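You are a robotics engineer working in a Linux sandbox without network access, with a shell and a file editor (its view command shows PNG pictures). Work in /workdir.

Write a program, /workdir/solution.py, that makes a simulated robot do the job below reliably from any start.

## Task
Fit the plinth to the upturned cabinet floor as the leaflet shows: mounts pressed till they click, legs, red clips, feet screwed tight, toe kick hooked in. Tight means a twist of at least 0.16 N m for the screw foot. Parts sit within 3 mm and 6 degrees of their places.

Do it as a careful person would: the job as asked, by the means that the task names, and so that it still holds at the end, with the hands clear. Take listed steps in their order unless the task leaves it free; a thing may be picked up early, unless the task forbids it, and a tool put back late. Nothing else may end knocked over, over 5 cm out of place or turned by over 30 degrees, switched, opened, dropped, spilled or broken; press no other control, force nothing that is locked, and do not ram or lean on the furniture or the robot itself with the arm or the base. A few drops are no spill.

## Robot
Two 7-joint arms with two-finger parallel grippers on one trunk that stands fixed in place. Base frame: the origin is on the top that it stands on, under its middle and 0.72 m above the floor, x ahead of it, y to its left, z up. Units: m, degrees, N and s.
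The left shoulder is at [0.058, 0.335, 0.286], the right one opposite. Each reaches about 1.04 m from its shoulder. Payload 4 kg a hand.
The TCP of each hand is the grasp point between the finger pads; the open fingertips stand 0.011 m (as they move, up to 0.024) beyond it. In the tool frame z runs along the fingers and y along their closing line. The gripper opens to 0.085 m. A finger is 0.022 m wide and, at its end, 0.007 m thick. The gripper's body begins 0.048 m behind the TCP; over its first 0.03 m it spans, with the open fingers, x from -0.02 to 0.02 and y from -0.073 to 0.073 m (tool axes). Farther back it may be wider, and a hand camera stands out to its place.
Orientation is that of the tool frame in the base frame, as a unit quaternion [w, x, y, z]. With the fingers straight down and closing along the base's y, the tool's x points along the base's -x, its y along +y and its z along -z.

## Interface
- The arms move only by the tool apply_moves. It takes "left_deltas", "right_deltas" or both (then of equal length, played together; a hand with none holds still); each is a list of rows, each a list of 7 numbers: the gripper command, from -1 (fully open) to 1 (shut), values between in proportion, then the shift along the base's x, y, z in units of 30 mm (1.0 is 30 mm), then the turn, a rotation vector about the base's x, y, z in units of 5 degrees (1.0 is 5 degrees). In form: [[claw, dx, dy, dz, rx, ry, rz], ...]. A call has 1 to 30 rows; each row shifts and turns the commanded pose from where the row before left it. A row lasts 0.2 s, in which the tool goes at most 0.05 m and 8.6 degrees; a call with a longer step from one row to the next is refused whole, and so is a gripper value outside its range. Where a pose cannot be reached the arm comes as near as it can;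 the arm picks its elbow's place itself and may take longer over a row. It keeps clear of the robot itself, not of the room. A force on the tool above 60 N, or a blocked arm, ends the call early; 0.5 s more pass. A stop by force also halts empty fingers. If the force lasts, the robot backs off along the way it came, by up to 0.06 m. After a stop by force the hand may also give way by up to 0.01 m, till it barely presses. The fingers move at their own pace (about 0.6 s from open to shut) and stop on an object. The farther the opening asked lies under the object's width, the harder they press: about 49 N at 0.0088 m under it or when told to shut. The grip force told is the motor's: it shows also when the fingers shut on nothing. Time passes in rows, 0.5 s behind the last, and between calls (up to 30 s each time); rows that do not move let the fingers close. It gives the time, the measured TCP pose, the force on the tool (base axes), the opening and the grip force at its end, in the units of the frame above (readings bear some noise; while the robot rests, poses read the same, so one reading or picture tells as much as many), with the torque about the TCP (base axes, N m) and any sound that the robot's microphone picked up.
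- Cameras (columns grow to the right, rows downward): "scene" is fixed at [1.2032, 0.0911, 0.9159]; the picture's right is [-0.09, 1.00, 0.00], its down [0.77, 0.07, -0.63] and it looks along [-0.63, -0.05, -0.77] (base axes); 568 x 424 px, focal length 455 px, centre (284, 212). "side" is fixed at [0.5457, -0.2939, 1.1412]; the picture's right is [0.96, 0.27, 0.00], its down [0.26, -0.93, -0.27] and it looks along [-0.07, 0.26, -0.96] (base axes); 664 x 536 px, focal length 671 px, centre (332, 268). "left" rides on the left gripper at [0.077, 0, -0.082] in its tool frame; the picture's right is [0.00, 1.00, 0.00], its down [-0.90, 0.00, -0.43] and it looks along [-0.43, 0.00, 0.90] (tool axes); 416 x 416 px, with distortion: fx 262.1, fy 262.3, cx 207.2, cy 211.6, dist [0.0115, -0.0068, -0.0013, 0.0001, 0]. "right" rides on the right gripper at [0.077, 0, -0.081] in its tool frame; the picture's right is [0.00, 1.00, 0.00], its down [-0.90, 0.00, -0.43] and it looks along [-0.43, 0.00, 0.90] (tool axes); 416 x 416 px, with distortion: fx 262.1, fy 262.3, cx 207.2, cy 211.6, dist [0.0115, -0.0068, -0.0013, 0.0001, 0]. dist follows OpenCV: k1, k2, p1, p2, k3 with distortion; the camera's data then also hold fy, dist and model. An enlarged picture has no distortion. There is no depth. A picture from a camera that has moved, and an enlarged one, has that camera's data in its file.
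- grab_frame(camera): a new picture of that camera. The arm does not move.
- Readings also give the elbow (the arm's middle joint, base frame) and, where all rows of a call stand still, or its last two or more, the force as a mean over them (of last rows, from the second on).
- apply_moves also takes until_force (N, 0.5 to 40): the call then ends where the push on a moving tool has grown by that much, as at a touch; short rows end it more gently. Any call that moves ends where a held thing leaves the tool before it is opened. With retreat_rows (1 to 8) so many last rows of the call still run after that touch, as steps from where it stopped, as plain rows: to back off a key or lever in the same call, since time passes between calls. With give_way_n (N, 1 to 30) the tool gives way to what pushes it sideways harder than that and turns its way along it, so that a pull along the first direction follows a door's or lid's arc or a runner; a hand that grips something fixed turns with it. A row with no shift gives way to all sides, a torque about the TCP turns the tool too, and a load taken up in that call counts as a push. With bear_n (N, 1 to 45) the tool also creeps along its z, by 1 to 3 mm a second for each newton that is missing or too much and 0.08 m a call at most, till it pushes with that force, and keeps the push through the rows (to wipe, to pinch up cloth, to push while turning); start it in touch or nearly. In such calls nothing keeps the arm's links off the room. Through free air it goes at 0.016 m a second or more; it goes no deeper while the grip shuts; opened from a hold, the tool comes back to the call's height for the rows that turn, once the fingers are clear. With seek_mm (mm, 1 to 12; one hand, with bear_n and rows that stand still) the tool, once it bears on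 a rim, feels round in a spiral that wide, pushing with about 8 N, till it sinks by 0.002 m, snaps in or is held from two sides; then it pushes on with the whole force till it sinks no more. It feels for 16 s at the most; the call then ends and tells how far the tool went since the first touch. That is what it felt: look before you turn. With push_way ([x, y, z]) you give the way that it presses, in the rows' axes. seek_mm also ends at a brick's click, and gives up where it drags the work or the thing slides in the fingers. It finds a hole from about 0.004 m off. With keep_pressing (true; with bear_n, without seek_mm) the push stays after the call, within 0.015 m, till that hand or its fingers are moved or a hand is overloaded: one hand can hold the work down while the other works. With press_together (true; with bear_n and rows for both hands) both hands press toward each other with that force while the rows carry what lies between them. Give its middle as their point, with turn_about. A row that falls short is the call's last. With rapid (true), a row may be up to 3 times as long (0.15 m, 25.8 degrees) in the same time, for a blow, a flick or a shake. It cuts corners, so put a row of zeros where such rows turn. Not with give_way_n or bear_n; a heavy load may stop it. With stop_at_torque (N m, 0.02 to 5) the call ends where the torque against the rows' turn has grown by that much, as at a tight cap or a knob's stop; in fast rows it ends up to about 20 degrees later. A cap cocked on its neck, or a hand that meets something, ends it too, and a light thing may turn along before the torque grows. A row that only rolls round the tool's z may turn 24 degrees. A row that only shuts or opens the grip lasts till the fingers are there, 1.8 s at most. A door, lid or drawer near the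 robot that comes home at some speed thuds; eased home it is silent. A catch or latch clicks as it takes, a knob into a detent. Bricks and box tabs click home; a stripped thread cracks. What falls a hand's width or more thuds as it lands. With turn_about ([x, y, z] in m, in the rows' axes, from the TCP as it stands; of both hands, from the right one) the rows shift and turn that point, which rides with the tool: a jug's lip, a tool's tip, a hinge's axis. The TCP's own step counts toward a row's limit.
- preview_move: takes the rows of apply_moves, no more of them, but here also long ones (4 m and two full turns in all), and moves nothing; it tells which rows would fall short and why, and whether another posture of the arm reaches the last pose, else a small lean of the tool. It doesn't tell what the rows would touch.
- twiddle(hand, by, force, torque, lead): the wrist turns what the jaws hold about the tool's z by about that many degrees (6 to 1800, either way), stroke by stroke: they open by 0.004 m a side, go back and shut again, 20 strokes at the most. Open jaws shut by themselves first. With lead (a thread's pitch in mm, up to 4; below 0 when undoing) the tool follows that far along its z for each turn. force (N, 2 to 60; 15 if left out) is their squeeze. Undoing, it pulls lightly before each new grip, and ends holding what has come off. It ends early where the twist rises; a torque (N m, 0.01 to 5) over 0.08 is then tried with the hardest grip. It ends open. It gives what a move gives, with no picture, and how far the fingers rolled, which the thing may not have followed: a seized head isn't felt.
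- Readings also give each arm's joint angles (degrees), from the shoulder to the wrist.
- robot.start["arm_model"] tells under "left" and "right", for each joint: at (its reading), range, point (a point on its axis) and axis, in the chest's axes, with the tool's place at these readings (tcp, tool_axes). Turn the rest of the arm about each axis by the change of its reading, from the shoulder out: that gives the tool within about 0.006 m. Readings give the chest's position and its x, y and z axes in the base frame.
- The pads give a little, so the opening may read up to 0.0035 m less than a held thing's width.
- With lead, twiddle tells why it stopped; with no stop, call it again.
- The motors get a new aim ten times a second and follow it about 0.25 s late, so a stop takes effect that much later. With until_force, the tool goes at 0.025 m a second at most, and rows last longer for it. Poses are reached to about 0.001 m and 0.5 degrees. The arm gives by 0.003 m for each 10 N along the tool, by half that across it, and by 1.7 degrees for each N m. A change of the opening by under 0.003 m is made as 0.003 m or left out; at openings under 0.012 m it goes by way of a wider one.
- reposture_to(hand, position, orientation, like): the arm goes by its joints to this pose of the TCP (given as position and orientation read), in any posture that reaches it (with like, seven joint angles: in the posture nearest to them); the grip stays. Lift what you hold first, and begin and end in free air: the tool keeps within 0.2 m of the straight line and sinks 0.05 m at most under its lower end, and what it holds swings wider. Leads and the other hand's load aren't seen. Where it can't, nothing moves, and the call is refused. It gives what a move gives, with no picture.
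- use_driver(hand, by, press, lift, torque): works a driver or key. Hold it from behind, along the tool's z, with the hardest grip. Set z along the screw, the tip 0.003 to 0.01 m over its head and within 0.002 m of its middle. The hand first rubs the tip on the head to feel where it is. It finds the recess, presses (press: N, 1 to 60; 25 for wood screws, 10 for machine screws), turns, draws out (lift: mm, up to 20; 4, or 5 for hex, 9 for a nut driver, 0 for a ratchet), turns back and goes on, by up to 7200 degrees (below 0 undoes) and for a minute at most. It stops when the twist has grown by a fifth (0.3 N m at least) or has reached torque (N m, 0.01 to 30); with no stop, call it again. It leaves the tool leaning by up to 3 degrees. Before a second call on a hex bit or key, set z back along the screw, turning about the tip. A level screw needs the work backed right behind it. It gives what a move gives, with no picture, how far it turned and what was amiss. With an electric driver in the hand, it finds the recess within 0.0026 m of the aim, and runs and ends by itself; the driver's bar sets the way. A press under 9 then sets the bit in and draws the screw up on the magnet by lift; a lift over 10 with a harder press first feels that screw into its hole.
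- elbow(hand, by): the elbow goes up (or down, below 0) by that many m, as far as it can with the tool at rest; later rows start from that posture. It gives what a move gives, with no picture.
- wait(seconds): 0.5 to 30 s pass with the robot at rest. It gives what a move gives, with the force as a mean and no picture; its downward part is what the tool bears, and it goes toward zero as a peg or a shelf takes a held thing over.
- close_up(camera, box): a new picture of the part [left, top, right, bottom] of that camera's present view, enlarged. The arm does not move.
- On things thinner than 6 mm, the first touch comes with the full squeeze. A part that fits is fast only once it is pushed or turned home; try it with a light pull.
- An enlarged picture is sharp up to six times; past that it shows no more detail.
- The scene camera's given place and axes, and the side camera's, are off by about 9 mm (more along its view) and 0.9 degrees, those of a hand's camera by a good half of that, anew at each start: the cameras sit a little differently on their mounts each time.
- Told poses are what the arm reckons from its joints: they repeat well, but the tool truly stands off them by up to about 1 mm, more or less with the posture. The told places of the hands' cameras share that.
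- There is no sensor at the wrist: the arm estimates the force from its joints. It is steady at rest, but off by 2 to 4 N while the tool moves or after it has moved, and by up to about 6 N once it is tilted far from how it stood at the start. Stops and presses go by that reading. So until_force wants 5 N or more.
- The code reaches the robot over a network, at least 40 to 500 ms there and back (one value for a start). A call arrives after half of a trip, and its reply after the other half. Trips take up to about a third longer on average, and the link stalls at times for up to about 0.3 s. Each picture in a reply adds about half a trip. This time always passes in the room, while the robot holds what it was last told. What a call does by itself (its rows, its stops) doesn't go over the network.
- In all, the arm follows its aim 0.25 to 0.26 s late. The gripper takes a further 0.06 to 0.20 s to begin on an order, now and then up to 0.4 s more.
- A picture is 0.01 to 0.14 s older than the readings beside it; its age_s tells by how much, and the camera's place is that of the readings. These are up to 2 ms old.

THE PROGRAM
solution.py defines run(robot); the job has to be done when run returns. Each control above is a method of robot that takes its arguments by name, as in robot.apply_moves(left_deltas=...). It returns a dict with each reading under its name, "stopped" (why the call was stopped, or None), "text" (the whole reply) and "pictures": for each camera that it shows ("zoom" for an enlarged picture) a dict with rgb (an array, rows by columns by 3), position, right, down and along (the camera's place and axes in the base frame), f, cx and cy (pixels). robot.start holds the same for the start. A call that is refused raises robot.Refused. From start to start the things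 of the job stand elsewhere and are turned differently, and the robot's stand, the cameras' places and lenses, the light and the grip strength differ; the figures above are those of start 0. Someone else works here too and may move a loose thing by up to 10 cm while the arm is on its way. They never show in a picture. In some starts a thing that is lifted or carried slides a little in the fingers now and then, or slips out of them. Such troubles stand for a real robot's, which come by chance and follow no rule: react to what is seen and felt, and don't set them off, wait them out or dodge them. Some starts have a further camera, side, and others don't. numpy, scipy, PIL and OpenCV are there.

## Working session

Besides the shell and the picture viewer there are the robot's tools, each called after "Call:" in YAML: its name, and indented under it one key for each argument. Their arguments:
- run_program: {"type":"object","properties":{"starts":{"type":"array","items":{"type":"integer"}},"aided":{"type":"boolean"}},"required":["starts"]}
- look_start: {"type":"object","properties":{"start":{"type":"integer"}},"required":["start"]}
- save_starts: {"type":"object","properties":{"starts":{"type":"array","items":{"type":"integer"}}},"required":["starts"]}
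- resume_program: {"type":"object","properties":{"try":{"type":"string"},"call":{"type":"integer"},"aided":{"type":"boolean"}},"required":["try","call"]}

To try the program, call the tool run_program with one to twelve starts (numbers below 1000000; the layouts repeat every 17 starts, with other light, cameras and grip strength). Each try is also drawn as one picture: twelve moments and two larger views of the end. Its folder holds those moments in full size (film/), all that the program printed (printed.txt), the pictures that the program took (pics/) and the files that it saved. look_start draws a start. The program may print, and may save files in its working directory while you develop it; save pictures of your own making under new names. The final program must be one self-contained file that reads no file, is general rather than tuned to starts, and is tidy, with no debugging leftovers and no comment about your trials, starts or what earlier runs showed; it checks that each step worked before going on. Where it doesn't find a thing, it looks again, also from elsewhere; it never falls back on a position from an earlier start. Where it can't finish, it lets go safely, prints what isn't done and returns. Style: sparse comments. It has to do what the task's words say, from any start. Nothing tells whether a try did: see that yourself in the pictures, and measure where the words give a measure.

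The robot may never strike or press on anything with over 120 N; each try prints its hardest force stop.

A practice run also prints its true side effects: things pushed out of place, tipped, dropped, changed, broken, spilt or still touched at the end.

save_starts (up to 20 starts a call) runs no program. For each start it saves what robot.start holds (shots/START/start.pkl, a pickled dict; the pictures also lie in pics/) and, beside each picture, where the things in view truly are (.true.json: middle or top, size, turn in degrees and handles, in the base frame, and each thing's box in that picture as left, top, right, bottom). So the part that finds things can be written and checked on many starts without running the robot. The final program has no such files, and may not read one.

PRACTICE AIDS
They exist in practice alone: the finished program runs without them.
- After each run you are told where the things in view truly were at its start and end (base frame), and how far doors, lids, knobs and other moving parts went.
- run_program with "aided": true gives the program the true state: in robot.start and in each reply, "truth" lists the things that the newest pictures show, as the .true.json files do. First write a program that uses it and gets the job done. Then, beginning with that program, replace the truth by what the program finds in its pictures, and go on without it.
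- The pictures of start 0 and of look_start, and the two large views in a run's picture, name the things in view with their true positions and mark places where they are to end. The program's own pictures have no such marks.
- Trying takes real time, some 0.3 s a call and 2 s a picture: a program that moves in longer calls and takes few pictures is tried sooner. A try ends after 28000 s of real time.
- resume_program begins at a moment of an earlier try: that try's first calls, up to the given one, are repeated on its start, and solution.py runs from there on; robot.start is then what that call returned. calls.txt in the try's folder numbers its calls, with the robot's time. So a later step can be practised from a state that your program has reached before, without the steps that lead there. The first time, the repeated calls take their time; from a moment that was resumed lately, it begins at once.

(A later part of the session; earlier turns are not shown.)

```bash
cd /workdir && cat src/g_arm.py src/h_floor.py
```

```text
# ---------------------------------------------------------------- cameras and arms

def camera_pose(picture):
    axes = np.column_stack([picture[k] for k in ("right", "down", "along")])
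    return pose(picture["position"], Rotation.from_matrix(axes).as_matrix())


class Camera:
    """A fixed camera, or one that rides on an arm; mount is its pose as measured."""

    def __init__(self, rig, name, arm=None):
        picture = rig.robot.start["pictures"][name]
        self.rig, self.name, self.arm = rig, name, arm
        self.told = inv(arm.T) @ camera_pose(picture) if arm else camera_pose(picture)
        self.mount = self.told
        self.f, self.centre = picture["f"], np.array([picture["cx"], picture["cy"]])
        self.size = np.array(picture["rgb"].shape[1::-1])

    def enlarge(self, low, high):
        box = [int(v) for v in (*low, *high)]
        return self.rig.call("close_up", camera=self.name, box=box)["pictures"]["zoom"]

    def view(self, picture):
        tool = np.eye(4)
        if self.arm:
            tool = pose(self.arm.T[:3, 3], camera_pose(picture)[:3, :3] @ self.told[:3, :3].T)
        view = View(picture, self, tool)
        view.hands = [(hand(arm.width).shape, arm.T) for arm in self.rig.arms]
        view.links = np.vstack([spheres for arm in self.rig.arms for spheres in arm.links(arm.q)[:2]])
        return view

    def close_up(self, points):
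        """A picture enlarged to just hold the points."""
        q = place(inv((self.arm.T if self.arm else np.eye(4)) @ self.mount), points)
        pixels = self.f * q[:, :2] / np.maximum(q[:, 2:], 0.02) + self.centre
        low, high = np.clip(pixels.min(0), 0, self.size), np.clip(pixels.max(0), 0, self.size)
        side = int(np.clip(1.1 * (high - low).max() + 16, 80, self.size.min()))
        low = np.clip((low + high - side) // 2, 0, self.size - side)
        return self.view(self.enlarge(low, low + side))

    def panorama(self, tiles=2):
        """The whole view, put together from enlarged tiles."""
        size, span = self.size * tiles, self.size // tiles + 4
        whole = {"f": self.f * tiles, "cx": self.centre[0] * tiles, "cy": self.centre[1] * tiles}
        rgb = np.zeros((size[1], size[0], 3), np.uint8)
        for cell in itertools.product(range(tiles), repeat=2):
            low = np.array(cell) * (self.size - span) // (tiles - 1)
            tile = self.enlarge(low, low + span)
            s = whole["f"] / tile["f"]
            warp = np.array([[s, 0, whole["cx"] - 0.5 - s * (tile["cx"] - 0.5)],
                             [0, s, whole["cy"] - 0.5 - s * (tile["cy"] - 0.5)]])
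            (u0, v0), (u1, v1) = np.array(cell) * self.size, (np.array(cell) + 1) * self.size
            rgb[v0:v1, u0:u1] = cv2.warpAffine(tile["rgb"], warp, tuple(size), flags=cv2.INTER_CUBIC,
                                               borderMode=cv2.BORDER_REPLICATE)[v0:v1, u0:u1]
        return self.view({**tile, **whole, "rgb": rgb})


class Arm(Chain):
    LEVERS = np.radians([0.8, 0.8, 0.6, 0.6, 0.35, 0.35, 0.17])

    def __init__(self, rig, side):
        start = rig.robot.start
        points = start["arm_model"][side]["point"]
        super().__init__(np.add(start["chest position"], (*points[0][:2], points[1][2])))
        self.rig, self.side = rig, side
        self.read(start)
        self.claw = -1.0
        self.load = self.grip = None
        self.camera = Camera(rig, side, self)
        column = np.array([rod(50, 0, 335, *self.shoulder[:2] / MM)])
        self.column = Body(column, shape=outline(column))

    def read(self, reply):
        if f"{self.side}_position" in reply:
            w, x, y, z = reply[f"{self.side}_orientation"]
            self.T = pose(reply[f"{self.side}_position"], Rotation.from_quat([x, y, z, w]).as_matrix())
            self.q = self.signs * reply[f"{self.side}_joint angles"]
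            self.width = reply[f"{self.side}_grip_width"]
            self.force = np.array(reply[f"{self.side}_wrist_force"])

    @property
    def other(self):
        return next(arm for arm in self.rig.arms if arm is not self)

    # ---- where the arm has room

    def links(self, q):
        """Spheres along the upper arm, those beyond it up to the gripper, and the tool pose."""
        elbow, wrist, T = self.forward(q)

        def along(a, b, shares, r):
            centres = a[..., None, :] + np.array(shares)[:, None] * (b - a)[..., None, :]
            return np.concatenate([centres, np.full(centres.shape[:-1] + (1,), r)], -1)

        upper = along(self.shoulder + 0 * elbow, elbow, np.linspace(0.2, 1, 8), 0.062)
        lower = np.concatenate([along(elbow, wrist, np.linspace(0.15, 1, 7), 0.056),
                                along(wrist, T[..., :3, 3], (0.13, 0.26, 0.39, 0.5), 0.052)], -2)
        return upper, lower, T

    def bodies(self, q=None, width=None):
        """This arm as an obstacle."""
        upper, lower, T = self.links(self.q if q is None else q)
        spheres = np.vstack([upper, lower])
        return [Body(np.column_stack([spheres[:, :3], np.zeros((len(spheres), 4)), spheres[:, 3] + 0.01])),
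                Body(hand(self.width if width is None else width).solids, T)]

    def link_room(self, q, bodies):
        upper, lower, T = self.links(q)
        fist = carried(T, np.array([(0, 0, -0.08, 0.07), (0.07, 0, -0.1, 0.03), (0.05, 0, -0.17, 0.045)]))
        far = np.concatenate([lower[..., 4:, :], fist], -2)
        fold = np.linalg.norm(far[..., None, :3] - upper[..., None, :5, :3], axis=-1) - far[..., 3:] - 0.062
        return np.minimum.reduce([clearance(bodies, np.concatenate([upper, lower], -2)) - 0.005,
                                  clearance([self.column], lower) - 0.005, fold.min((-1, -2))])

    def room(self, q, bodies):
        """The least gap of the arm, as it is gripping now, in each posture."""
        spheres = hand(self.width).balls
        if self.load:
            spheres = np.vstack([spheres, carried(self.grip, self.load.kind.balls)])
        return np.minimum(self.link_room(q, bodies),
                          clearance(bodies + [self.column], carried(self.forward(q)[2], spheres)))

    def posture(self, poses, bodies, near=None):
        """Cost and joint angles of the best posture that goes through these tool poses in a row."""
        q, strain = self.postures(np.asarray(poses))
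        cost = strain.max(0) + np.where((abs(np.diff(q, axis=0)) < 45).all((0, 2)), 0, np.inf)
        if near is not None:
            cost = cost + np.nan_to_num(abs(q[0] - near).max(-1)) / 120
        some = np.flatnonzero(np.isfinite(cost))
        if not len(some):
            return np.inf, None
        cost = cost[some] + cramp(self.link_room(q[:, some], bodies).min(0), 0.025)
        return cost.min(), q[0, some[cost.argmin()]]

    def passable(self, a, b, bodies):
        """Whether the straight way between two postures is clear, and high over the loose things."""
        steps = int(np.linalg.norm((b - a) * self.LEVERS) / 0.012) + 3
        q = np.linspace(a, b, steps)
        gaps = self.room(q, bodies)
        T = self.forward(q)[2]
        tips = place(T, self.grip[:3, 3][None] if self.load else np.zeros((1, 3)))[:, 0]
        away = np.linalg.norm(tips - tips[[0, -1], None], axis=-1)
        least = np.minimum((gaps[[0, -1], None] + 0.25 * away).min(0), 0.02) - 0.002
        lowest = np.minimum((tips[[0, -1], 2, None] + 0.25 * away).min(0), 0.13) - 0.012
        return bool((gaps >= least).all() and (tips[:, 2] >= lowest).all())

    def route(self, goal, bodies):
        """Postures to go through on the way to the goal, or None."""
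        if self.passable(self.q, goal, bodies):
            return [goal]
        random = np.random.default_rng(self.rig.calls)
        nodes = [self.q, goal]
        for q in (self.q, goal, (self.q + goal) / 2):
            for rise in (0.05, 0.12, 0.24):
                options, strain = self.postures(shifted(self.forward(q)[2], rise * Z))
                cost = strain + np.nan_to_num(abs(options - q).max(-1)) / 10
                nodes += [options[cost.argmin()]] * bool(np.isfinite(cost.min()))
        known = {(0, 1): False}
        for extra in (0, 60, 150):
            fresh = self.q + random.uniform(0, 1, (extra, 1)) * (goal - self.q) + random.normal(0, 1, (extra, 7)) * (
                20, 20, 20, 20, 20, 20, 45) - (0, 15, 0, 0, 0, 0, 0)
            nodes += list(fresh[np.isfinite(self.strain(fresh))]) if extra else []
            gaps = self.room(np.array(nodes), bodies)
            times = abs(np.array(nodes)[:, None] - nodes).max(-1) / 20 + 1.5
            times += 4 * np.maximum(self.forward(np.array(nodes))[2][:, 2, 3] - 0.2, 0)
            queue, done = [(times[0, 1], 0.0, [0])], set()
            while queue:
                _, spent, way = heapq.heappop(queue)
                edge = tuple(way[-2:])
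                if way[-1] in done:
                    continue
                if len(way) > 1 and edge not in known:
                    known[edge] = self.passable(nodes[edge[0]], nodes[edge[1]], bodies)
                if len(way) > 1 and not known[edge]:
                    continue
                if way[-1] == 1:
                    return [nodes[k] for k in way[1:]]
                done.add(way[-1])
                for k in range(1, len(nodes)):
                    if k not in done and (k == 1 or gaps[k] > 0.012):
                        cost = spent + times[way[-1], k]
                        heapq.heappush(queue, (cost + times[k, 1] * (k != 1), cost, way + [k]))
        return None

    # ---- moving

    def rows(self, rows, **options):
        rows = [[self.claw, *map(float, row)] for row in rows]
        return self.rig.call("apply_moves", **{f"{self.side}_deltas": rows}, **options)

    def slide(self, T, pace=0.04, **options):
        """A straight move; tells why it stopped early, if it did."""
        shift, spin = T[:3, 3] - self.T[:3, 3], rotvec(T[:3, :3] @ self.T[:3, :3].T)
        count = int(np.clip(np.ceil(max(np.linalg.norm(shift) / pace, np.linalg.norm(spin) / 6)), 1, 30))
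        return self.rows([np.r_[shift / 0.03, spin / 5] / count] * count, **options)["stopped"]

    def jaws(self, width):
        self.claw = float(np.clip(1 - 2 * width / FULL_OPEN, -1, 1))
        self.rows([np.zeros(6)])

    def swing(self, goal):
        """Goes straight by the joints, in pieces along which the tool strays little."""
        way = self.forward(np.linspace(self.q, goal, 15))[2]
        p = way[:, :3, 3]
        stray = np.linalg.norm(p - np.linspace(p[0], p[-1], 15), axis=1).max()
        if stray > 0.16 or p[:, 2].min() < min(p[0, 2], p[-1, 2]) - 0.035:
            self.swing((self.q + goal) / 2)
            return self.swing(goal)
        x, y, z, w = Rotation.from_matrix(way[-1, :3, :3]).as_quat().tolist()
        reply = self.rig.call("reposture_to", hand=self.side, position=p[-1].tolist(), orientation=[w, x, y, z],
                              like=(goal * self.signs).tolist())
        if reply["stopped"]:
            raise Trouble(f"the {self.side} arm was stopped on its way: {reply['stopped']}")

    def go(self, goal):
        way = self.route(goal, self.rig.obstacles(self) + self.other.bodies())
        if way is None:
            raise Trouble(f"no clear way for the {self.side} arm")
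        for q in way:
            self.swing(q)

    def park(self):
        """Out to its own side, clear of the work and of the other arm."""
        home = pose(self.shoulder + (0.32, 0.24 * self.out, 0.13), turn(Z, 180 + 35 * self.out) @ DOWN)
        if np.linalg.norm(self.T[:3, 3] - home[:3, 3]) > 0.02:
            options = [(*self.posture([home @ pose(R=turn(Z, a))], self.rig.obstacles(self), self.q), a)
                       for a in range(-120, 121, 30)]
            self.go(min(options, key=lambda option: option[0] + abs(option[2]) / 200)[1])


def cramp(gap, wanted):
    """The cost of a gap that is smaller than wanted."""
    return np.where(gap > 0, 3 * np.maximum(1 - gap / wanted, 0) ** 2, np.inf)


def cheapest(bounds, weigh, most=400):
    """The best of many options; weigh(k) gives (cost, plan) and is never under bounds[k]."""
    best = (np.inf, None)
    for k in np.argsort(bounds, kind="stable")[:most]:
        if bounds[k] >= best[0]:
            break
        best = min(best, weigh(k), key=lambda option: option[0])
    return best


class Rig:
    """The robot and what is known of the things round it."""

    def __init__(self, robot):
        self.robot = robot
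        self.calls = 0
        self.heard = []
        self.arms = [Arm(self, side) for side in ("left", "right")]
        self.fixed = [Camera(self, name) for name in ("scene", "side") if name in robot.start["pictures"]]
        self.mast = Body([rod(60, 0, 1200)], shape=outline(np.array([rod(40, 0, 1200)])))
        self.fixtures = [Body([slab(150, 1500, -1000, 1000, 0, 200)])]
        self.parts = []

    def call(self, name, **arguments):
        try:
            reply = getattr(self.robot, name)(**arguments)
        except self.robot.Refused as refusal:
            raise Trouble(f"{name} was refused: {refusal}") from None
        finally:
            self.calls += 1
        for arm in self.arms:
            arm.read(reply)
        if reply.get("heard"):
            self.heard.append(str(reply["heard"]))
        return reply

    def obstacles(self, arm, but=()):
        spared = (arm.load, *but)
        return self.fixtures + [self.mast, arm.other.column] + [p for p in self.parts if p not in spared]

    def blockers(self, but=()):
        bodies = self.fixtures + [self.mast] + [arm.column for arm in self.arms] + self.parts
        return [(body.shape, body.T) for body in bodies if body.shape and body not in but]

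    def viewpoint(self, arm, spots, distance, earlier):
        """The cost and posture for seeing the spots well, and otherwise than the earlier views."""
        middle = spots.mean(0)
        ways = np.array([turn(Z, a) @ turn(Y, b) @ Z for b in (12, 27, 42) for a in range(0, 360, 30)])
        hidden = np.array([hidden_from(middle + distance * way, spots, self.blockers()).mean() for way in ways])
        for view in earlier:
            hidden += np.maximum(1 - angle(ways, view.eye - middle) / 45, 0) ** 2
        aimed = np.array([pose(middle + distance * way, align(Z, way) @ turn(Z, roll) @ DOWN @ turn(X, -9))
                          for way in ways for roll in range(0, 360, 30)])
        tools = aimed @ inv(arm.camera.mount)
        bounds = 12 * np.repeat(hidden, 12) + (angle(tools[:, :3, 2], -Z) / 40) ** 2
        for view in earlier:
            if view.camera is arm.camera:
                bounds += np.maximum(1 - angle(tools[:, :3, 0], view.tool[:3, 0]) / 90, 0) ** 2 * 3
        bodies = self.obstacles(arm)

        def weigh(k):
            cost, q = arm.posture([tools[k]], bodies, arm.q)
            return cost + bounds[k] + (0 if q is None else cramp(arm.room(q, bodies) - 0.01, 0.02)), q

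        return cheapest(bounds + arm.postures(tools)[1].min(-1), weigh)

    def look(self, spots, distance, earlier=(), arms=None, tiles=2):
        """A new view of the spots by whichever hand's camera gets there best."""
        options = [(*self.viewpoint(arm, spots, distance, earlier), arm) for arm in arms or self.arms]
        cost, q, arm = min(options, key=lambda option: option[0])
        if not np.isfinite(cost):
            raise Trouble("no place to look from")
        arm.other.park()
        if arm.claw > -1 and not arm.load:
            arm.jaws(FULL_OPEN)
        arm.go(q)
        self.call("wait", seconds=0.5)
        return arm.camera.panorama(tiles) if tiles > 1 else arm.camera.close_up(spots)
# ---------------------------------------------------------------- the floor, and the cameras measured by it

def grid(xs, ys, z=0.0):
    x, y = np.meshgrid(xs, ys)
    return np.stack([x, y, np.full(x.shape, z)], -1)


def dark_spots(view, middle, reach):
    """Round dark spots of a hole's size in the plane of the floor."""
    steps = np.arange(-reach, reach, MM)
    plane = grid(middle[0] + steps, middle[1] + steps, FLOOR_TOP)
    pixels = view.project(plane)
    grey = view.sample(pixels).mean(2)
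    ground = cv2.medianBlur(grey.astype(np.uint8), 21) + 1.0
    dark = 1 - grey / ground
    inside = ((pixels > 4) & (pixels < view.size - 5)).all(-1)
    count, _, stats, centres = cv2.connectedComponentsWithStats(((dark > 0.33) & inside).astype(np.uint8))
    spots = []
    for (_, _, w, h, area), centre in zip(stats[1:], centres[1:]):
        u, v = centre.round().astype(int)
        if 25 < area < 95 and max(w, h) < 14 and area > 0.55 * w * h and 9 < min(u, v) and max(u, v) < len(steps) - 10:
            patch = np.s_[v - 9:v + 10, u - 9:u + 10]
            radius = np.linalg.norm(plane[patch] - plane[v, u], axis=-1)
            if inside[patch].all() and dark[patch][radius > 0.008].max() < 0.25:
                weight = np.clip(dark[patch] / dark[patch].max() - 0.25, 0, 0.4) * (radius < 0.008)
                spots.append(np.tensordot(weight, plane[patch], 2) / weight.sum())
    return np.reshape(spots, (-1, 3))


def match_holes(spots, near=None):
    """The floor's pose that puts most holes on spots, and the pairs (hole, spot)."""
    best = (0, None, [])
    spans = np.linalg.norm(spots[:, None] - spots, axis=-1)
    for a, b in itertools.combinations(range(len(HOLES)), 2):
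        span = np.linalg.norm(HOLES[b] - HOLES[a])
        for i, j in np.argwhere(abs(spans - span) < 0.002 + 0.07 * span):
            R = turn(Z, heading(spots[j] - spots[i]) - heading(HOLES[b] - HOLES[a]))
            T = pose((spots[i] + spots[j] - R @ (HOLES[a] + HOLES[b])) / 2, R)
            if near is not None and (angle(R[:, 0], near[:3, 0]) > 5
                                     or np.linalg.norm(T[:3, 3] - near[:3, 3]) > 0.045):
                continue
            holes = spots[i] + (HOLES - HOLES[a]) @ R.T * spans[i, j] / span
            misses = np.linalg.norm(holes[:, None] - spots, axis=-1)
            merit = np.maximum(1 - (misses.min(1) / 0.008) ** 2, 0).sum()
            if merit > best[0]:
                best = merit, T, [(k, misses[k].argmin()) for k in np.flatnonzero(misses.min(1) < 0.007)]
    return best[1:]


def find_floor(view):
    """The jig's pose, or None; the holes lie nearer to the floor's back edge than to its front."""
    T, pairs = match_holes(dark_spots(view, (0.55, 0), 0.55))
    if len(pairs) < 6:
        return None

    def colours(T, ys):
        points = place(T, grid(np.r_[-150:-115:5, 120:155:5] * MM, np.multiply(ys, MM), FLOOR_TOP).reshape(-1, 3))
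        return np.log(view.sample(view.project(points)) + 5)

    middle = np.median(colours(T, (-10, 10, 30)), 0)
    options = T, T @ pose((0, 0.02, 0), turn(Z, 180))
    return min(options, key=lambda T: np.linalg.norm(colours(T, (-98, -94, -90)) - middle, axis=1).mean())


def calibrate(views, jig):
    """Fits the jig's pose and the cameras' mounts to the holes; gives the pose and each view's count."""
    cameras = list(dict.fromkeys(view.camera for view in views))
    sightings = []
    for view in views:
        spots = dark_spots(view, jig[:3, 3], 0.23)
        pairs = match_holes(spots, jig)[1] if len(spots) else []
        holes, found = np.array(pairs if len(pairs) >= 4 else np.zeros((0, 2)), int).T
        sightings.append((HOLES[holes], (view.project(spots[found]) - view.centre) / view.f))

    def unpack(x):
        mounts = [camera.told @ pose(v[:3] * MM, Rotation.from_rotvec(v[3:], degrees=True).as_matrix())
                  for camera, v in zip(cameras, x[3:].reshape(-1, 6))]
        return jig @ pose((*x[:2] * MM, 0), turn(Z, x[2])), dict(zip(cameras, mounts))

    def misses(x):
        T, mounts = unpack(x)
        found = [0.3 * (x[3:].reshape(-1, 6) / (5, 5, 5, 0.6, 0.6, 0.6)).ravel()]
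        for view, (holes, rays) in zip(views, sightings):
            q = place(inv(view.tool @ mounts[view.camera]) @ T, holes)
            found.append((q[:, :2] - rays * q[:, 2:]).ravel() / MM * (1 if view.camera.arm else 0.6))
        return np.concatenate(found)

    x = least_squares(misses, np.zeros(3 + 6 * len(cameras))).x
    T, mounts = unpack(least_squares(misses, x, loss="soft_l1", f_scale=0.5).x)
    for camera in cameras:
        camera.mount = mounts[camera]
    for view in views:
        view.T = view.tool @ view.camera.mount
    return T, [len(holes) for holes, _ in sightings]
```

```bash
cd /workdir && cat src/i_find.py src/j_plan.py exp7.py
```

```text
# ---------------------------------------------------------------- finding things by their colour and outline

def best(options):
    return max(options, key=lambda option: option[0])


def support(jig, points):
    """The height of the jig or the bench under each point."""
    over = (abs(place(inv(jig), points)[..., None, :2] - JIG[:, :2]) < JIG[:, 3:5]).all(-1)
    return (over * (JIG[:, 2] + JIG[:, 5])).max(-1)


def balance(views, jig):
    """Notes for each camera how the jig's brown board looks in it."""
    points = place(jig, grid(np.arange(-0.43, 0.43, 0.01), np.arange(-0.13, 0.15, 0.01), 0.014).reshape(-1, 3))
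    points = points[support(jig, points) < 0.015]
    for camera in {view.camera for view in views}:
        colours = [view.sample(view.project(points))[view.shows(points)] for view in views if view.camera is camera]
        camera.board = np.median(np.log(np.concatenate(colours) + 4), 0)


class Search:
    """Views in which the known things are masked, so that what is left of a colour is a part."""

    def __init__(self, views, jig, known):
        self.views, self.jig = views, jig
        self.ground = Body(JIG, jig, JIG_SHAPE)
        self.known, self.clear, self.plain = [], {}, {}
        for view in views:
            self.clear[view] = np.full(view.size[::-1], 255, np.uint8)
            u, v = (np.arange(0, n, 4) + 1.5 for n in view.size)
            under = place(inv(jig), view.on_plane(grid(u, v)[..., :2], 0))[..., :2]
            bench = ((under > BENCH[0]) & (under < BENCH[1])).all(-1)
            self.plain[view] = cv2.resize(np.where(bench, 255, 50).astype(np.uint8), tuple(view.size))
            for shape, T in view.hands:
                self.mask(view, shape, T, 0.003)
            for *centre, r in view.links[view.depth(view.links[:, :3]) > 0.1]:
                cv2.circle(self.clear[view], view.project(np.array(centre)).astype(int),
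                           int(r * view.f / view.depth(np.array(centre))), 0, -1)
        for body in known:
            self.add(body)

    def mask(self, view, shape, T, rim):
        covered = np.zeros_like(self.clear[view])
        view.paint(covered, shape, T, 1)
        side = 1 + 2 * round(rim * view.f / max(view.depth(T[:3, 3]), 0.1))
        self.clear[view][cv2.dilate(covered, np.ones((side, side))) > 0] = 0

    def add(self, body):
        self.known.append(body)
        for view in self.views:
            self.mask(view, body.shape, body.T, 0.001 if isinstance(body, Part) else 0.003)

    @property
    def blockers(self):
        return [(body.shape, body.T) for body in self.known + [self.ground]]

    def evidence(self, view, colour, points):
        """For and against the colour at each point (1 to -1), and how well the view can tell."""
        uv = view.project(points)
        clear = view.sample(uv, self.clear[view]) / 255 * view.frames(points)
        votes = view.sample(uv, view.colours[colour]) / 127.5 - 1
        return clear * np.where(votes > 0, votes * view.sample(uv, self.plain[view]) / 255, votes), clear

    def seed(self, kind, heights, low, high, spent):
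        """The place between two corners where most views agree on the kind's colour, or None."""
        flat = place(self.jig, grid(*[np.arange(a, b, 0.004) for a, b in zip(low, high)]))
        options = [(0.06 * 0.003 / kind.grain, None)]
        for height in heights:
            points = flat + (support(self.jig, flat) + height)[..., None] * Z
            votes, clear = np.moveaxis([self.evidence(view, kind.colour, points) for view in self.views], 1, 0)
            agreed = np.clip((votes.sum(0) + np.minimum(votes, 0).sum(0) - 0.9) / (clear.sum(0) / 2 + 0.1), 0, 1)
            for point in spent:
                agreed[np.linalg.norm(points - point, axis=-1) < 0.7 * kind.shape.radius] = 0
            for body in self.known:
                agreed[agreed > 0] *= distance(body.solids, place(inv(body.T), points[agreed > 0])) > 0.003
            agreed = cv2.GaussianBlur(agreed, (0, 0), 1100 * kind.grain)
            options.append((agreed.max(), points.reshape(-1, 3)[agreed.argmax()]))
        return best(options)[1]

    def nearest(self, kind, middle):
        """The few views that show most of the kind's colour round the middle."""
        disc = kind.shape.radius * grid(*[np.linspace(-0.5, 0.5, 11)] * 2).reshape(-1, 3)
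        worth = {view: np.maximum(self.evidence(view, kind.colour, middle + disc @ align(Z, middle - view.eye).T)[0], 0)
                 .mean() / np.sqrt(np.linalg.norm(middle - view.eye)) for view in self.views}
        return sorted((view for view in worth if worth[view] > 0.3 * max(worth.values())), key=worth.get)[-5:]

    def guesses(self, kind, middle, views, count=9, reach=9):
        """The poses near the middle whose outlines best cover the colour in all views."""
        steps = np.arange(-reach, reach + 1)
        moves = np.array(list(itertools.product(steps, repeat=3)))
        moves = moves[np.linalg.norm(moves, axis=1) <= reach]
        half = int(1.1 * kind.shape.radius / kind.grain) + 1
        side, total = 2 * half + 1, 0.0
        skin = (kind.shape.skin[0] / kind.grain - 0.45 * unit(kind.shape.skin[1])).astype(np.float32)
        fine = (np.arange(3 * (side + 2 * reach)) - 1) / 3 - half - reach
        for view in views:
            R = align(Z, middle - view.eye)
            votes, clear = self.evidence(view, kind.colour, middle + kind.grain * grid(fine, fine) @ R.T)
            patch = cv2.resize((votes - 0.05 * (1 - clear)).astype(np.float32), (side + 2 * reach,) * 2,
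                               interpolation=cv2.INTER_AREA)
            windows = np.lib.stride_tricks.sliding_window_view(patch, (side, side)).reshape(-1, side * side)
            x, y, z = np.moveaxis((R.T @ kind.attitudes).astype(np.float32) @ skin.T, 1, 0)
            scale = 1 / (1 + z * np.float32(kind.grain / np.linalg.norm(middle - view.eye)))
            u, v = (np.clip(w * scale + (half + 0.5), 0, side - 1).astype(np.int32) for w in (x, y))
            outlines = np.zeros((len(u), side * side), np.float32)
            np.put_along_axis(outlines, v * side + u, 1, 1)
            du, dv = np.round(moves @ R[:, :2]).astype(int).T + reach
            total = total + (outlines @ windows.T)[:, dv * len(steps) + du]
        lowest = (kind.attitudes[:, 2] @ kind.shape.corners.T).min(1)[:, None] + middle[2] + kind.grain * moves[:, 2]
        level = support(self.jig, middle + kind.shape.radius * grid((-0.6, 0, 0.6), (-0.6, 0, 0.6))).max()
        total -= 0.1 * abs(total.max()) * np.clip((lowest - level) / kind.grain - 1, 0, 3)
        total[lowest < -1.5 * kind.grain] = -np.inf
        ranked = np.argsort(-total.max(1))
        tilts = np.digitize(angle(kind.attitudes[ranked, :, 2], Z), (12, 45, 80, 100, 168))
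        found = []
        for k in [*ranked[np.unique(tilts, return_index=True)[1]], *ranked[:300]]:
            T = pose(middle + kind.grain * moves[total[k].argmax()], kind.attitudes[k])
            if len(found) < count and all(kind.apart(T, other)[1] > 25 for other in found):
                found.append(T)
        return found

    def borders(self, colour, view, points, along, out, reach):
        """Looks across the outline for where the colour ends."""
        offsets = np.linspace(-reach, reach, 21)
        votes, _ = self.evidence(view, colour, points[:, None] + offsets[:, None] * out[:, None])
        inside = np.cumsum(votes - 0.5 * offsets / reach, 1)
        step = inside.argmax(1)
        sure = np.clip(2 * inside.max(1) - inside[:, -1] - 6, 0, 10) / 10
        return out, -(offsets[step] + reach / 20), sure * out.any(1) / (1 + (1.5 * offsets[step] / reach) ** 2)

    def judge(self, kind, T, views):
        """Merit of a pose, the shares of its colour and outline that are there, and the views' worth."""
        shape, (points, areas) = kind.shape, kind.shape.skin
        gain = seen = worth = edges = rim = rim_found = 0.0
        for view in views:
            eye = place(inv(T), view.eye)
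            shown = np.maximum(np.einsum("ni,ni->n", unit(eye - points), areas), 0)
            shown[shown > 0] *= ~shape.covers(eye, points[shown > 0])
            votes, clear = self.evidence(view, kind.colour, place(T, points))
            open_air = shown * ~hidden_from(view.eye, place(T, points), [(JIG_SHAPE, self.jig)])
            gain, seen = gain + open_air @ (votes * kind.signs), seen + open_air @ clear
            worth += open_air @ clear / shown.sum()
            some, along, out = in_sight(shape, T, view, self.blockers)
            if len(some) > 3:
                slack = kind.grain / 8 + 0.6 * view.depth(T[:3, 3]) / view.f
                _, misfit, weight = view.edges(some, along, 2 * slack)
                found = weight * np.exp(-(misfit / slack) ** 2)
                edges += (found - 0.25).sum() * shape.spacing * kind.grain / 2
                rim, rim_found = rim + out.any(1).sum(), rim_found + found[out.any(1)].sum()
        return gain + edges, gain / max(seen, 1e-9), rim_found / max(rim, 1), worth

    def gap(self, kind, T):
        """How far a pose floats over all that could bear it, or sinks into the board or the bench."""
        points = place(T, kind.shape.corners)
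        spheres = np.column_stack([points, np.zeros(len(points))])
        sunk = -distance(JIG[1:2], place(inv(self.jig), points)).min()
        return max(clearance(self.known + [self.ground], spheres), -points[:, 2].min(), 2 * sunk)

    def weigh(self, kind, T, views):
        merit = self.judge(kind, T, views)[0]
        doubt = 0 if kind is LEAFLET else np.clip(self.gap(kind, T) / kind.grain - 1, 0, 5) / 10
        return merit - doubt * abs(merit), kind, T

    def settle(self, kind, T, views):
        """The merit, kind and pose after fitting to the colour and then to the edges."""
        scale, stiffness = kind.grain / 0.003, None
        if kind in (LEAFLET, KICK):
            level = np.median(support(self.jig, place(T, kind.balls[:, :3]))) if kind is KICK else 0.006
            T = shifted(T, (level - place(T, kind.shape.corners)[:, 2].min()) * Z)
            stiffness = firm((300, 300, 0.1), (0.05, 0.05, 100))
        T = fit(kind.shape, T, views, self.blockers, np.multiply((10, 8, 6, 4, 3), scale), stiffness,
                functools.partial(self.borders, kind.colour))
        up = max((*T[:3, :3].T, *-T[:3, :3].T), key=lambda axis: axis[2])
        starts = [T] + [pose(T[:3, 3], align(up, Z) @ T[:3, :3])] * bool(2 < angle(up, Z) < 20)
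        reaches = np.multiply((3, 2, 1.5, 1, 0.7), scale ** 0.7)
        return best(self.weigh(kind, fit(kind.shape, T, views, self.blockers, reaches, stiffness), views) for T in starts)

    def identify(self, kinds, middle):
        views = self.nearest(kinds[0], middle)
        options = [self.settle(kind, T, views) for kind in kinds for T in self.guesses(kind, middle, views)]
        _, kind, T = best(options)
        self.options = options
        for twins in kind.twins:
            options = [self.weigh(kind, fit(kind.shape, T @ twin, self.views, self.blockers), self.views)
                       for twin in (np.eye(4), *twins)]
            T = best(options)[2]
            self.options = options
        return kind, T

    def parts(self, kinds, heights, low=BENCH[0], high=(0.64, 0.4), most=14):
        """All parts of these kinds, which share a colour."""
        found, spent = [], []
        while len(found) < most and len(spent) < 6:
            middle = self.seed(kinds[0], heights, low, high, spent)
            if middle is None:
                break
            kind, T = self.identify(kinds, middle)
            options = self.options
            _, colour, outline, worth = self.judge(kind, T, self.views)
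            self.trace.append((middle, [(o[0], colour, outline, worth, *o[1:]) for o in sorted(options, key=lambda option: -option[0])]))
            if colour > (0.2 if kind is LEAFLET else 0.4) and outline > 0.4 and worth > 0.9:
                found.append(Part(kind, T))
                self.add(found[-1])
            else:
                spent.append(middle)
        return found


def easel(sheet):
    """The leaflet's stand, behind and under its sheet."""
    solids = np.array([slab(-212, 212, -76, 120, 0, 4), slab(-212, 212, 5, 120, 0, 130)])
    return Body(solids, pose(sheet[:3, 3] * (1, 1, 0), turn(Z, heading(sheet[:3, 0]))), outline(solids))
# ---------------------------------------------------------------- choosing grasps

BACK = 0.08
LIFT = 0.08
STEEPEST = {MOUNT: 33, LEG: 63, CLIP: 33, FOOT: 12, KICK: 18}


class Seat:
    """Where a part goes: its pose, how far it slides in, and the body that takes it."""

    def __init__(self, T, depth=0.0, base=None):
        self.T, self.depth, self.base = T, depth, base
        self.hover = depth + 0.045
        self.part = None


def backed(tools, by=BACK):
    return tools @ pose(-by * Z)


def crowding(tools, widths, bodies, spare, rise=0.0):
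    """The cost of narrow gaps as the hand comes in along its axis, spare wider a side, and goes up shut."""
    gaps = np.ones(len(tools))
    for poses, extra in ([(backed(tools, by), spare) for by in (0, 0.02, 0.045, BACK)]
                         + [(shifted(tools, h * Z), 0) for h in np.arange(0, rise + 0.001, 0.025)]):
        for width in np.unique(widths):
            k = np.flatnonzero((gaps > 0) & (widths == width))
            if len(k):
                gaps[k] = np.minimum(gaps[k], clearance(bodies, carried(poses[k], hand(width + 2 * extra).balls)))
    return cramp(gaps, 0.005)


def reaching(arm, tools, cost):
    """Adds the arm's least strain in each pose to the cost."""
    cost = cost.copy()
    k = np.flatnonzero(np.isfinite(cost))
    if len(k):
        cost[k] += arm.postures(tools[k])[1].min(-1)
    return cost


class Planner:
    """Finds ways to bring a part of one kind to an open seat: at once, by a rest, or by the other hand."""

    def __init__(self, rig, kind, seats, moving):
        self.rig, self.kind, self.seats = rig, kind, seats
        self.bodies = {arm: rig.obstacles(arm, moving) for arm in rig.arms}
        low = kind.shape.corners[:, 2].min()
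        self.rests = [Seat(rig.jig @ pose((0, y, FLOOR_TOP - low), turn(Z, a)))
                      for y in (0.01, 0.07, -0.05) for a in range(0, 1 if kind.round else 360 // len(kind.turns), 30)]

    def placings(self, arm, grasps, widths, seats, steepest):
        """For each grasp and way onto a seat: the cost, and the seats and poses of these ways."""
        ways = [(seat, seat.T @ spin) for seat in seats for spin in self.kind.turns]
        goals = np.array([T for _, T in ways])
        blocked = [clearance([part for part in self.bodies[arm] if isinstance(part, Part) and not part.seated],
                             carried(T, self.kind.balls)) < 0.002 for T in goals]
        tilts = angle(grasps[:, :3, 2], -Z)
        cost = np.where(tilts < steepest, 2 * (tilts / max(steepest, 30)) ** 2, np.inf)[:, None] + np.where(
            blocked, np.inf, 0)
        g, w = np.nonzero(np.isfinite(cost))
        tools = goals[w] @ grasps[g]
        cost[g, w] = reaching(arm, tools, cost[g, w] + self.rig.shunned(arm, tools) + crowding(
            tools, widths[g], self.bodies[arm], 0.005, seats[0].hover))
        return cost, ways

    def direct(self):
        return {arm: self.placings(arm, *self.kind.grasps[:2], self.seats, STEEPEST[self.kind])[0].min(1)
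                for arm in self.rig.arms}

    def takings(self, arm, grasp, width):
        """The cost of each grasp by which the other hand could take the part over, and those grasps."""
        grasps, widths, costs = self.kind.grasps
        usable = np.flatnonzero(np.isfinite(self.direct[arm.other]))
        theirs = (self.kind.turns[:, None] @ grasps[usable]).reshape(-1, 4, 4)
        k = np.tile(usable, len(self.kind.turns))
        aloft = pose(2 * Z)
        cost = self.direct[arm.other][k] + costs[k] + crowding(aloft @ theirs, widths[k], [
            Body(hand(width + 2 * spare).solids, aloft @ backed(grasp, by))
            for spare, by in ((0, 0), (0.005, 0), (0.005, 0.03))], 0.006)
        return cost, theirs, widths[k]

    def pick(self, parts):
        """The best part, arm, tool pose, grasp, width, spare opening and posture to begin with."""
        grasps, widths, costs = self.kind.grasps
        onward = {arm: np.minimum(self.direct[arm], 7 + self.placings(arm, grasps, widths, self.rests, 70)[0].min(1))
                  for arm in self.rig.arms}

        @functools.cache
        def handing(arm, g):
            return 10 + self.takings(arm, grasps[g], widths[g])[0].min(initial=np.inf)

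        def weigh(k):
            bound, part, arm, tool, g, spare = options[k]
            bound += min(onward[arm][g], handing(arm, g) if onward[arm][g] > 11 else np.inf) - min(onward[arm][g], 11)
            if not np.isfinite(bound):
                return np.inf, None
            bodies = self.rig.obstacles(arm)
            cost, q = arm.posture([backed(tool), tool, shifted(tool, LIFT * Z)], bodies, arm.q)
            return bound + cost - arm.postures(tool)[1].min(), (part, arm, tool, grasps[g], widths[g], spare, q)

        found = (np.inf, None)
        for spare, twist, extra in ((0.009, 0, 0), (0.004, 0, 3), (0.03, 22, 14), (0.03, -22, 14),
                                    (0.03, 42, 17), (0.03, -42, 17)):
            options = []
            for part in parts if extra + 1 < found[0] else ():
                spun = pose(part.T[:3, 3], turn(Z, twist) @ part.T[:3, :3])
                tools = (spun @ self.kind.turns[:, None] @ grasps).reshape(-1, 4, 4)
                some = np.flatnonzero(tools[:, 2, 2] < -0.3)
                tools, g = tools[some], some % len(grasps)
                others = [body for body in self.rig.obstacles(None) if body is not part]
                cost = extra + costs[g] + (angle(tools[:, :3, 2], -Z) / 50) ** 2 + crowding(
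                    tools, widths[g], others, spare, LIFT)
                if twist:
                    cost += cramp(clearance([part], carried(tools, hand(FULL_OPEN).balls)), 0.005)
                for arm in self.rig.arms:
                    bounds = reaching(arm, tools, cost + self.rig.shunned(arm, tools) + np.minimum(onward[arm][g], 11))
                    options += [(bounds[k], part, arm, tools[k], g[k], spare)
                                for k in np.flatnonzero(bounds < found[0])]
            found = min(found, cheapest([option[0] for option in options], weigh), key=lambda option: option[0])
        return found

    def put(self, arm, seats, steepest):
        """The cost, seat, pose and posture over it for the part as it is held."""
        grasp = inv(arm.grip)
        cost, ways = self.placings(arm, grasp[None], np.array([arm.held]), seats, steepest)

        def weigh(k):
            seat, goal = ways[k]
            tool = goal @ grasp
            more, q = arm.posture([shifted(tool, seat.hover * Z), tool, backed(tool)], self.bodies[arm], arm.q)
            return cost[0, k] + more - arm.postures(tool)[1].min(), (seat, goal, q)

        return cheapest(cost[0], weigh)

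    def meeting(self, arm):
        """The cost of a hand-over, the other hand's grasp and width, and both arms' postures."""
        grasp = inv(arm.grip)
        cost, theirs, widths = self.takings(arm, grasp, arm.held)
        found = (np.inf, None)
        for k in [k for k in np.argsort(cost)[:4] if np.isfinite(cost[k])]:
            across = align(grasp[:3, 2] - theirs[k][:3, 2], -arm.out * Y)
            places = [(pose(place(self.rig.jig, (0, 0.02, z)), turn(Z, a) @ turn(X, b) @ turn(Y, c) @ across), z)
                      for z in (0.19, 0.25, 0.32) for a in (0, -30, 30) for b in (0, -30, 30) for c in range(0, 360, 30)]
            poses = np.array([T for T, _ in places])
            bounds = cost[k] + np.array([15 * (z - 0.19) for _, z in places]) + self.rig.shunned(arm, poses @ grasp)
            for one, tool, width in ((arm, grasp, arm.held), (arm.other, theirs[k], widths[k] + 0.012)):
                gaps = clearance(self.bodies[one], carried(poses @ tool, hand(width).balls))
                bounds = reaching(one, poses @ tool, bounds + cramp(gaps - 0.01, 0.02))

            def weigh(j):
                mine, other = poses[j] @ grasp, poses[j] @ theirs[k]
                first, q = arm.posture([mine, backed(mine)], self.bodies[arm], arm.q)
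                if q is None or clearance(self.bodies[arm], carried(poses[j], self.kind.balls)) < 0.02:
                    return np.inf, None
                second, p = arm.other.posture([backed(other), other], self.bodies[arm.other] + arm.bodies(q)[:1],
                                              arm.other.q)
                least = arm.postures(mine)[1].min() + arm.other.postures(other)[1].min()
                return bounds[j] + first + second - least, (theirs[k], widths[k], q, p)

            found = min(found, cheapest(bounds, weigh, 60), key=lambda option: option[0])
        return found
import pickle,time
LOGF=open('log.txt','w')
def log(*a): print(*a,file=LOGF,flush=True)
def run(robot):
    np.set_printoptions(precision=4,suppress=True,linewidth=170)
    t0=time.time(); rig=Rig(robot); out=[]; truth={}
    orig=rig.call
    def call(name,**k):
        r=orig(name,**k)
        for t in r.get('truth') or []: truth[(t['name'],tuple(t['centre']))]=t
        extra={k:v for k,v in r.items() if k.startswith('the ') or k=='heard'}
        if name!='close_up' or extra: log(name,r.get('time_s'),r.get('stopped'),extra,round(time.time()-t0))
        return r
    rig.call=call
    oview=Camera.view
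    def view(self,picture):
        v=oview(self,picture); out.append(dict(pic=picture,cam=self.name,told=self.told,tool=v.tool,hands=[(a.width,a.T) for a in rig.arms],q=[a.q for a in rig.arms])); return v
    Camera.view=view
    try:
        for arm in rig.arms: arm.slide(shifted(arm.T,Z*max(0,0.38-arm.T[2,3])))
        for arm in rig.arms: arm.park()
        views=[rig.fixed[0].panorama(3)]
        jig=find_floor(views[0]); log('jig',jig[:3,3],heading(jig[:3,0]))
        rig.fixtures=[Body(JIG,jig,outline(JIG)),Body([slab(-600,600,-200,220,0,115)],jig),Body([slab(-280,280,240,480,0,265)],jig,outline(np.array([slab(-200,200,330,400,0,230),slab(-160,160,152,160,0,112)])))]
        for arm,x in zip(rig.arms[::-1],(-0.33,0.35)):
            mine=[]
            spots=place(jig,grid(x+np.linspace(-.15,.15,5),np.linspace(-.15,.26,6),0.035).reshape(-1,3))
            for k in range(3): mine.append(rig.look(spots,0.45,mine,[arm],3)); log('view',mine[-1].eye,arm.q.round())
            cal=[]
            for k in range(2): cal.append(rig.look(place(jig,grid([-.15,0,.15],[-.1,0,.15],0.035).reshape(-1,3)),0.38,cal+mine[-1:],[arm],2)); log('cal',cal[-1].eye,arm.q.round())
            views+=mine+cal
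        jig,n=calibrate(views,jig); log('jig',jig[:3,3],heading(jig[:3,0]),n)
        for a in rig.arms: d=inv(a.camera.told)@a.camera.mount; log(d[:3,3]*1e3,rotvec(d[:3,:3]))
    finally:
        pickle.dump(dict(views=out,truth=list(truth.values())),open('survey.pkl','wb'))
```

```bash
cd /workdir && cat t7.py all7.sh t11.py prep.py show.py; ls runs data v; cat runs/013_start13/log.txt | head -60
```

```text
from dev import *
KN={'leg mount':MOUNT,'square plinth leg':LEG,'toe kick clip':CLIP,'screw foot':FOOT,'toe kick':KICK,'plinth leaflet':LEAFLET}
CEN={CLIP:(0,-.0105,0),KICK:(0,.0087,0),LEAFLET:turn(X,30)@(0,.022,0)}
def fixed():
    mast=np.array([rod(48,0,60),rod(85,60,110),rod(25,110,1200)])
    return [Body(mast,shape=outline(mast))]+[Body(c,shape=outline(c)) for c in (np.array([rod(50,0,335,60,y)]) for y in(330,-330))]
def report(s,S,found,tr,J,verbose):
    left=[t for t in tr if t['name'] in KN]; out=[]
    for p in found:
        c=place(p.T,CEN.get(p.kind,(0,0,0))); cand=[t for t in left if KN[t['name']] is p.kind]
        t=min(cand,key=lambda t:np.linalg.norm(c-t['centre']),default=None)
        o=next(o for m,o in S.trace if o and o[0][5] is p.T)
        rival=next((x for x in o[1:] if x[4] is not p.kind or p.kind.apart(x[5],p.T)[1]>10),None)
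        q=f"{p.kind.name} {(place(inv(J),c)*1e3).round()} col {o[0][1]:.2f} out {o[0][2]:.2f} w {o[0][3]:.1f} rival {rival[0]/o[0][0] if rival else 0:.2f}"
        if t is None or np.linalg.norm(c-t['centre'])>.02: out.append('EXTRA '+q); continue
        left.remove(t); e=np.linalg.norm(c-t['centre'])*1e3; dt=angle(p.T[:3,2],Z)-t['tilt']-(30 if p.kind is LEAFLET else 0)
        dy=0 if p.kind.round or t['tilt']>45 else (heading(p.T[:3,0])-t['yaw']+180/len(p.kind.turns))%(360/len(p.kind.turns))-180/len(p.kind.turns)
        if verbose or e>(2.5 if p.kind is not LEAFLET else 8) or abs(dt)>3 or abs(dy)>3 or o[0][1]<(.3 if p.kind is LEAFLET else .5) or o[0][2]<.5: out.append(f"{q} err {e:.1f} tilt {t['tilt']} {dt:.1f} yaw {dy:.1f}")
    out+=[f"MISSED {t['name']} {(place(inv(J),t['centre'])*1e3).round()} {t['tilt']}" for t in left]
    for m,o in S.trace:
        if not any(o and o[0][5] is p.T for p in found): out.append(f"spent {(place(inv(J),m)*1e3).round()} "+(f"{o[0][4].name} {np.round(o[0][1:4],2)}" if o else ''))
    for x in out[:5]: print('  ',x)
if __name__=='__main__':
  for s in [int(a) for a in sys.argv[2:]] or ALL:
    vs,tr,J=survey(s); balance(vs,J); t0=time.time()
    S=Search(vs,J,fixed()); S.trace=[]; found=[]
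    for kinds,hs,most in (((LEAFLET,),(.1,),1),((KICK,),(.05,),1),((MOUNT,FOOT),(.016,),14),((CLIP,),(.008,),4),((LEG,),(.013,.04),6)):
        found+=S.parts(kinds,hs,most=most)
        if found and found[-1].kind is LEAFLET is kinds[0]: S.add(easel(found[-1].T))
    print(s,len(found),round(time.time()-t0)); report(s,S,found,tr,J,sys.argv[1]=='v'); sys.stdout.flush()
export OMP_NUM_THREADS=1 OPENBLAS_NUM_THREADS=1
(python3 t7.py q 0 1 2 3 4 5 6 7 > v/o1.txt &  python3 t7.py q 8 9 10 11 12 13 14 15 50 > v/o2.txt; wait) 2>&1; cat v/o1.txt v/o2.txt | cut -c1-130
from dev import *
for k in (MOUNT,LEG,CLIP,FOOT,KICK):
    t0=time.time(); T,w,c=k.grasps; t=angle(T[:,:3,2],-Z)
    print(k.name,len(T),round(time.time()-t0,1),{round(x*1e3):int((w==x).sum()) for x in np.unique(w)},'axial',[(round(a*1e3),round(b*1e3,1),round(d,1)) for a,b,d in zip(w[t<1],T[t<1,2,3]-fingertip(w[t<1]),c[t<1])][:14],len(k.balls),len(k.shape.skin[0]))
print(len(hand(.04).balls))
from dev import *
import os
for d in glob.glob('runs/012_*')+glob.glob('runs/013_*')+['runs/011_start12']:
    vs,tr=load(d+'/survey.pkl'); J=find_floor(vs[0]); J,n=calibrate(vs,J); s=int(d.split('start')[1])
    pickle.dump((d,J,{v.camera.name:v.camera.mount for v in vs}),open(f'data/{s}.pkl','wb')); print(s,J[:2,3],n,len(tr),end=' | ')
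import pickle,sys
from PIL import Image, ImageDraw
def sheet(items,out,cols,size=None):
    ims=[Image.fromarray(a) for _,a in items]
    if size: ims=[i.resize((size,size*i.size[1]//i.size[0]),Image.LANCZOS) for i in ims]
    w=max(i.size[0] for i in ims); h=max(i.size[1] for i in ims)
    W=Image.new('RGB',(w*cols,h*((len(ims)+cols-1)//cols)))
    for k,i in enumerate(ims):
        W.paste(i,((k%cols)*w,(k//cols)*h)); ImageDraw.Draw(W).text(((k%cols)*w+3,(k//cols)*h+3),str(items[k][0]),fill=(255,255,0))
    W.save(out)
if __name__=='__main__':
    D=pickle.load(open(sys.argv[1],'rb')); tags=sys.argv[4:]
    sheet([(f"{k} {d['tag']}",d['pic']['rgb']) for k,d in enumerate(D) if d['tag'] in tags],'v/a.png',int(sys.argv[2]),int(sys.argv[3]))
data:
0.pkl
1.pkl
10.pkl
11.pkl
12.pkl
13.pkl
14.pkl
15.pkl
2.pkl
3.pkl
4.pkl
5.pkl
50.pkl
6.pkl
7.pkl
8.pkl
9.pkl
colours.pkl

runs:
002_start0
003_start0
004_start0
005_start0
007_start1
007_start15
007_start50
007_start9
008_start1
009_start1
010_start6
011_start12
011_start9
012_start0
012_start1
012_start10
012_start11
012_start2
012_start3
012_start4
012_start5
012_start6
012_start7
012_start8
012_start9
013_start13
013_start14
013_start15
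013_start50

v:
a.png
b.png
o1.txt
o2.txt
scene0.png
scene1.png
scene2.png
scene3.png
apply_moves 1.3 None {} 1
apply_moves 2.2 None {} 2
reposture_to 3.8 None {} 4
reposture_to 8.8 None {} 8
jig [ 0.5162 -0.0483  0.    ] 44.65939326740136
reposture_to 13.2 None {} 18
wait 14.2 None {} 19
view [ 0.4473 -0.2422  0.4358] [ -0.   8.   3.  89.   9.  96. -25.]
reposture_to 19.2 None {} 27
wait 20.3 None {} 28
view [ 0.0656 -0.1393  0.4358] [ 47. -20.  18. 110.  -4.  90. -86.]
reposture_to 28.1 None {} 39
wait 29.1 None {} 40
view [ 0.3931 -0.5021  0.3694] [-29.  13.  -1.  93.  13.  96.  29.]
reposture_to 34.5 None {} 49
wait 35.6 None {} 50
cal [0.5045 0.136  0.3736] [ 49.  40.   1.  51. -15.  94. -12.]
reposture_to 41.2 None {} 57
wait 42.2 None {} 58
cal [ 0.3321 -0.0363  0.3738] [  -1.   15.   48.   97.  -16.   59. -100.]
reposture_to 45.9 None {} 63
reposture_to 49.1 None {} 65
wait 50.1 None {} 66
view [0.5495 0.3392 0.4362] [  -1.   29.    0.   57.   -5.   85. -151.]
reposture_to 59.3 None {} 78
wait 60.4 None {} 79
view [0.7255 0.1429 0.4748] [-23.  39.  -1.  41.  18.  89. -20.]
reposture_to 65.8 None {} 87
wait 66.8 None {} 88
view [ 0.5763 -0.024   0.3692] [-39.  36.  -1.  59.  29.  82.  50.]
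reposture_to 72.7 None {} 96
wait 73.7 None {} 97
cal [ 0.332  -0.0366  0.3733] [-49.  24.  -2.  78.   9.  72. 127.]
reposture_to 78.7 None {} 103
wait 79.8 None {} 104
cal [0.5046 0.1358 0.3735] [-10.  10.   3. 116. -49.  45.  53.]
jig [ 0.5336 -0.0454  0.    ] 45.090134742853046 [8, 0, 6, 4, 8, 8, 4, 0, 0, 8, 8]
[-4.2804 -3.9774 -0.5216] [ 0.0035  0.0937 -0.9292]
[0.1603 2.4579 5.8413] [ 0.1478 -0.3618 -0.1755]
```

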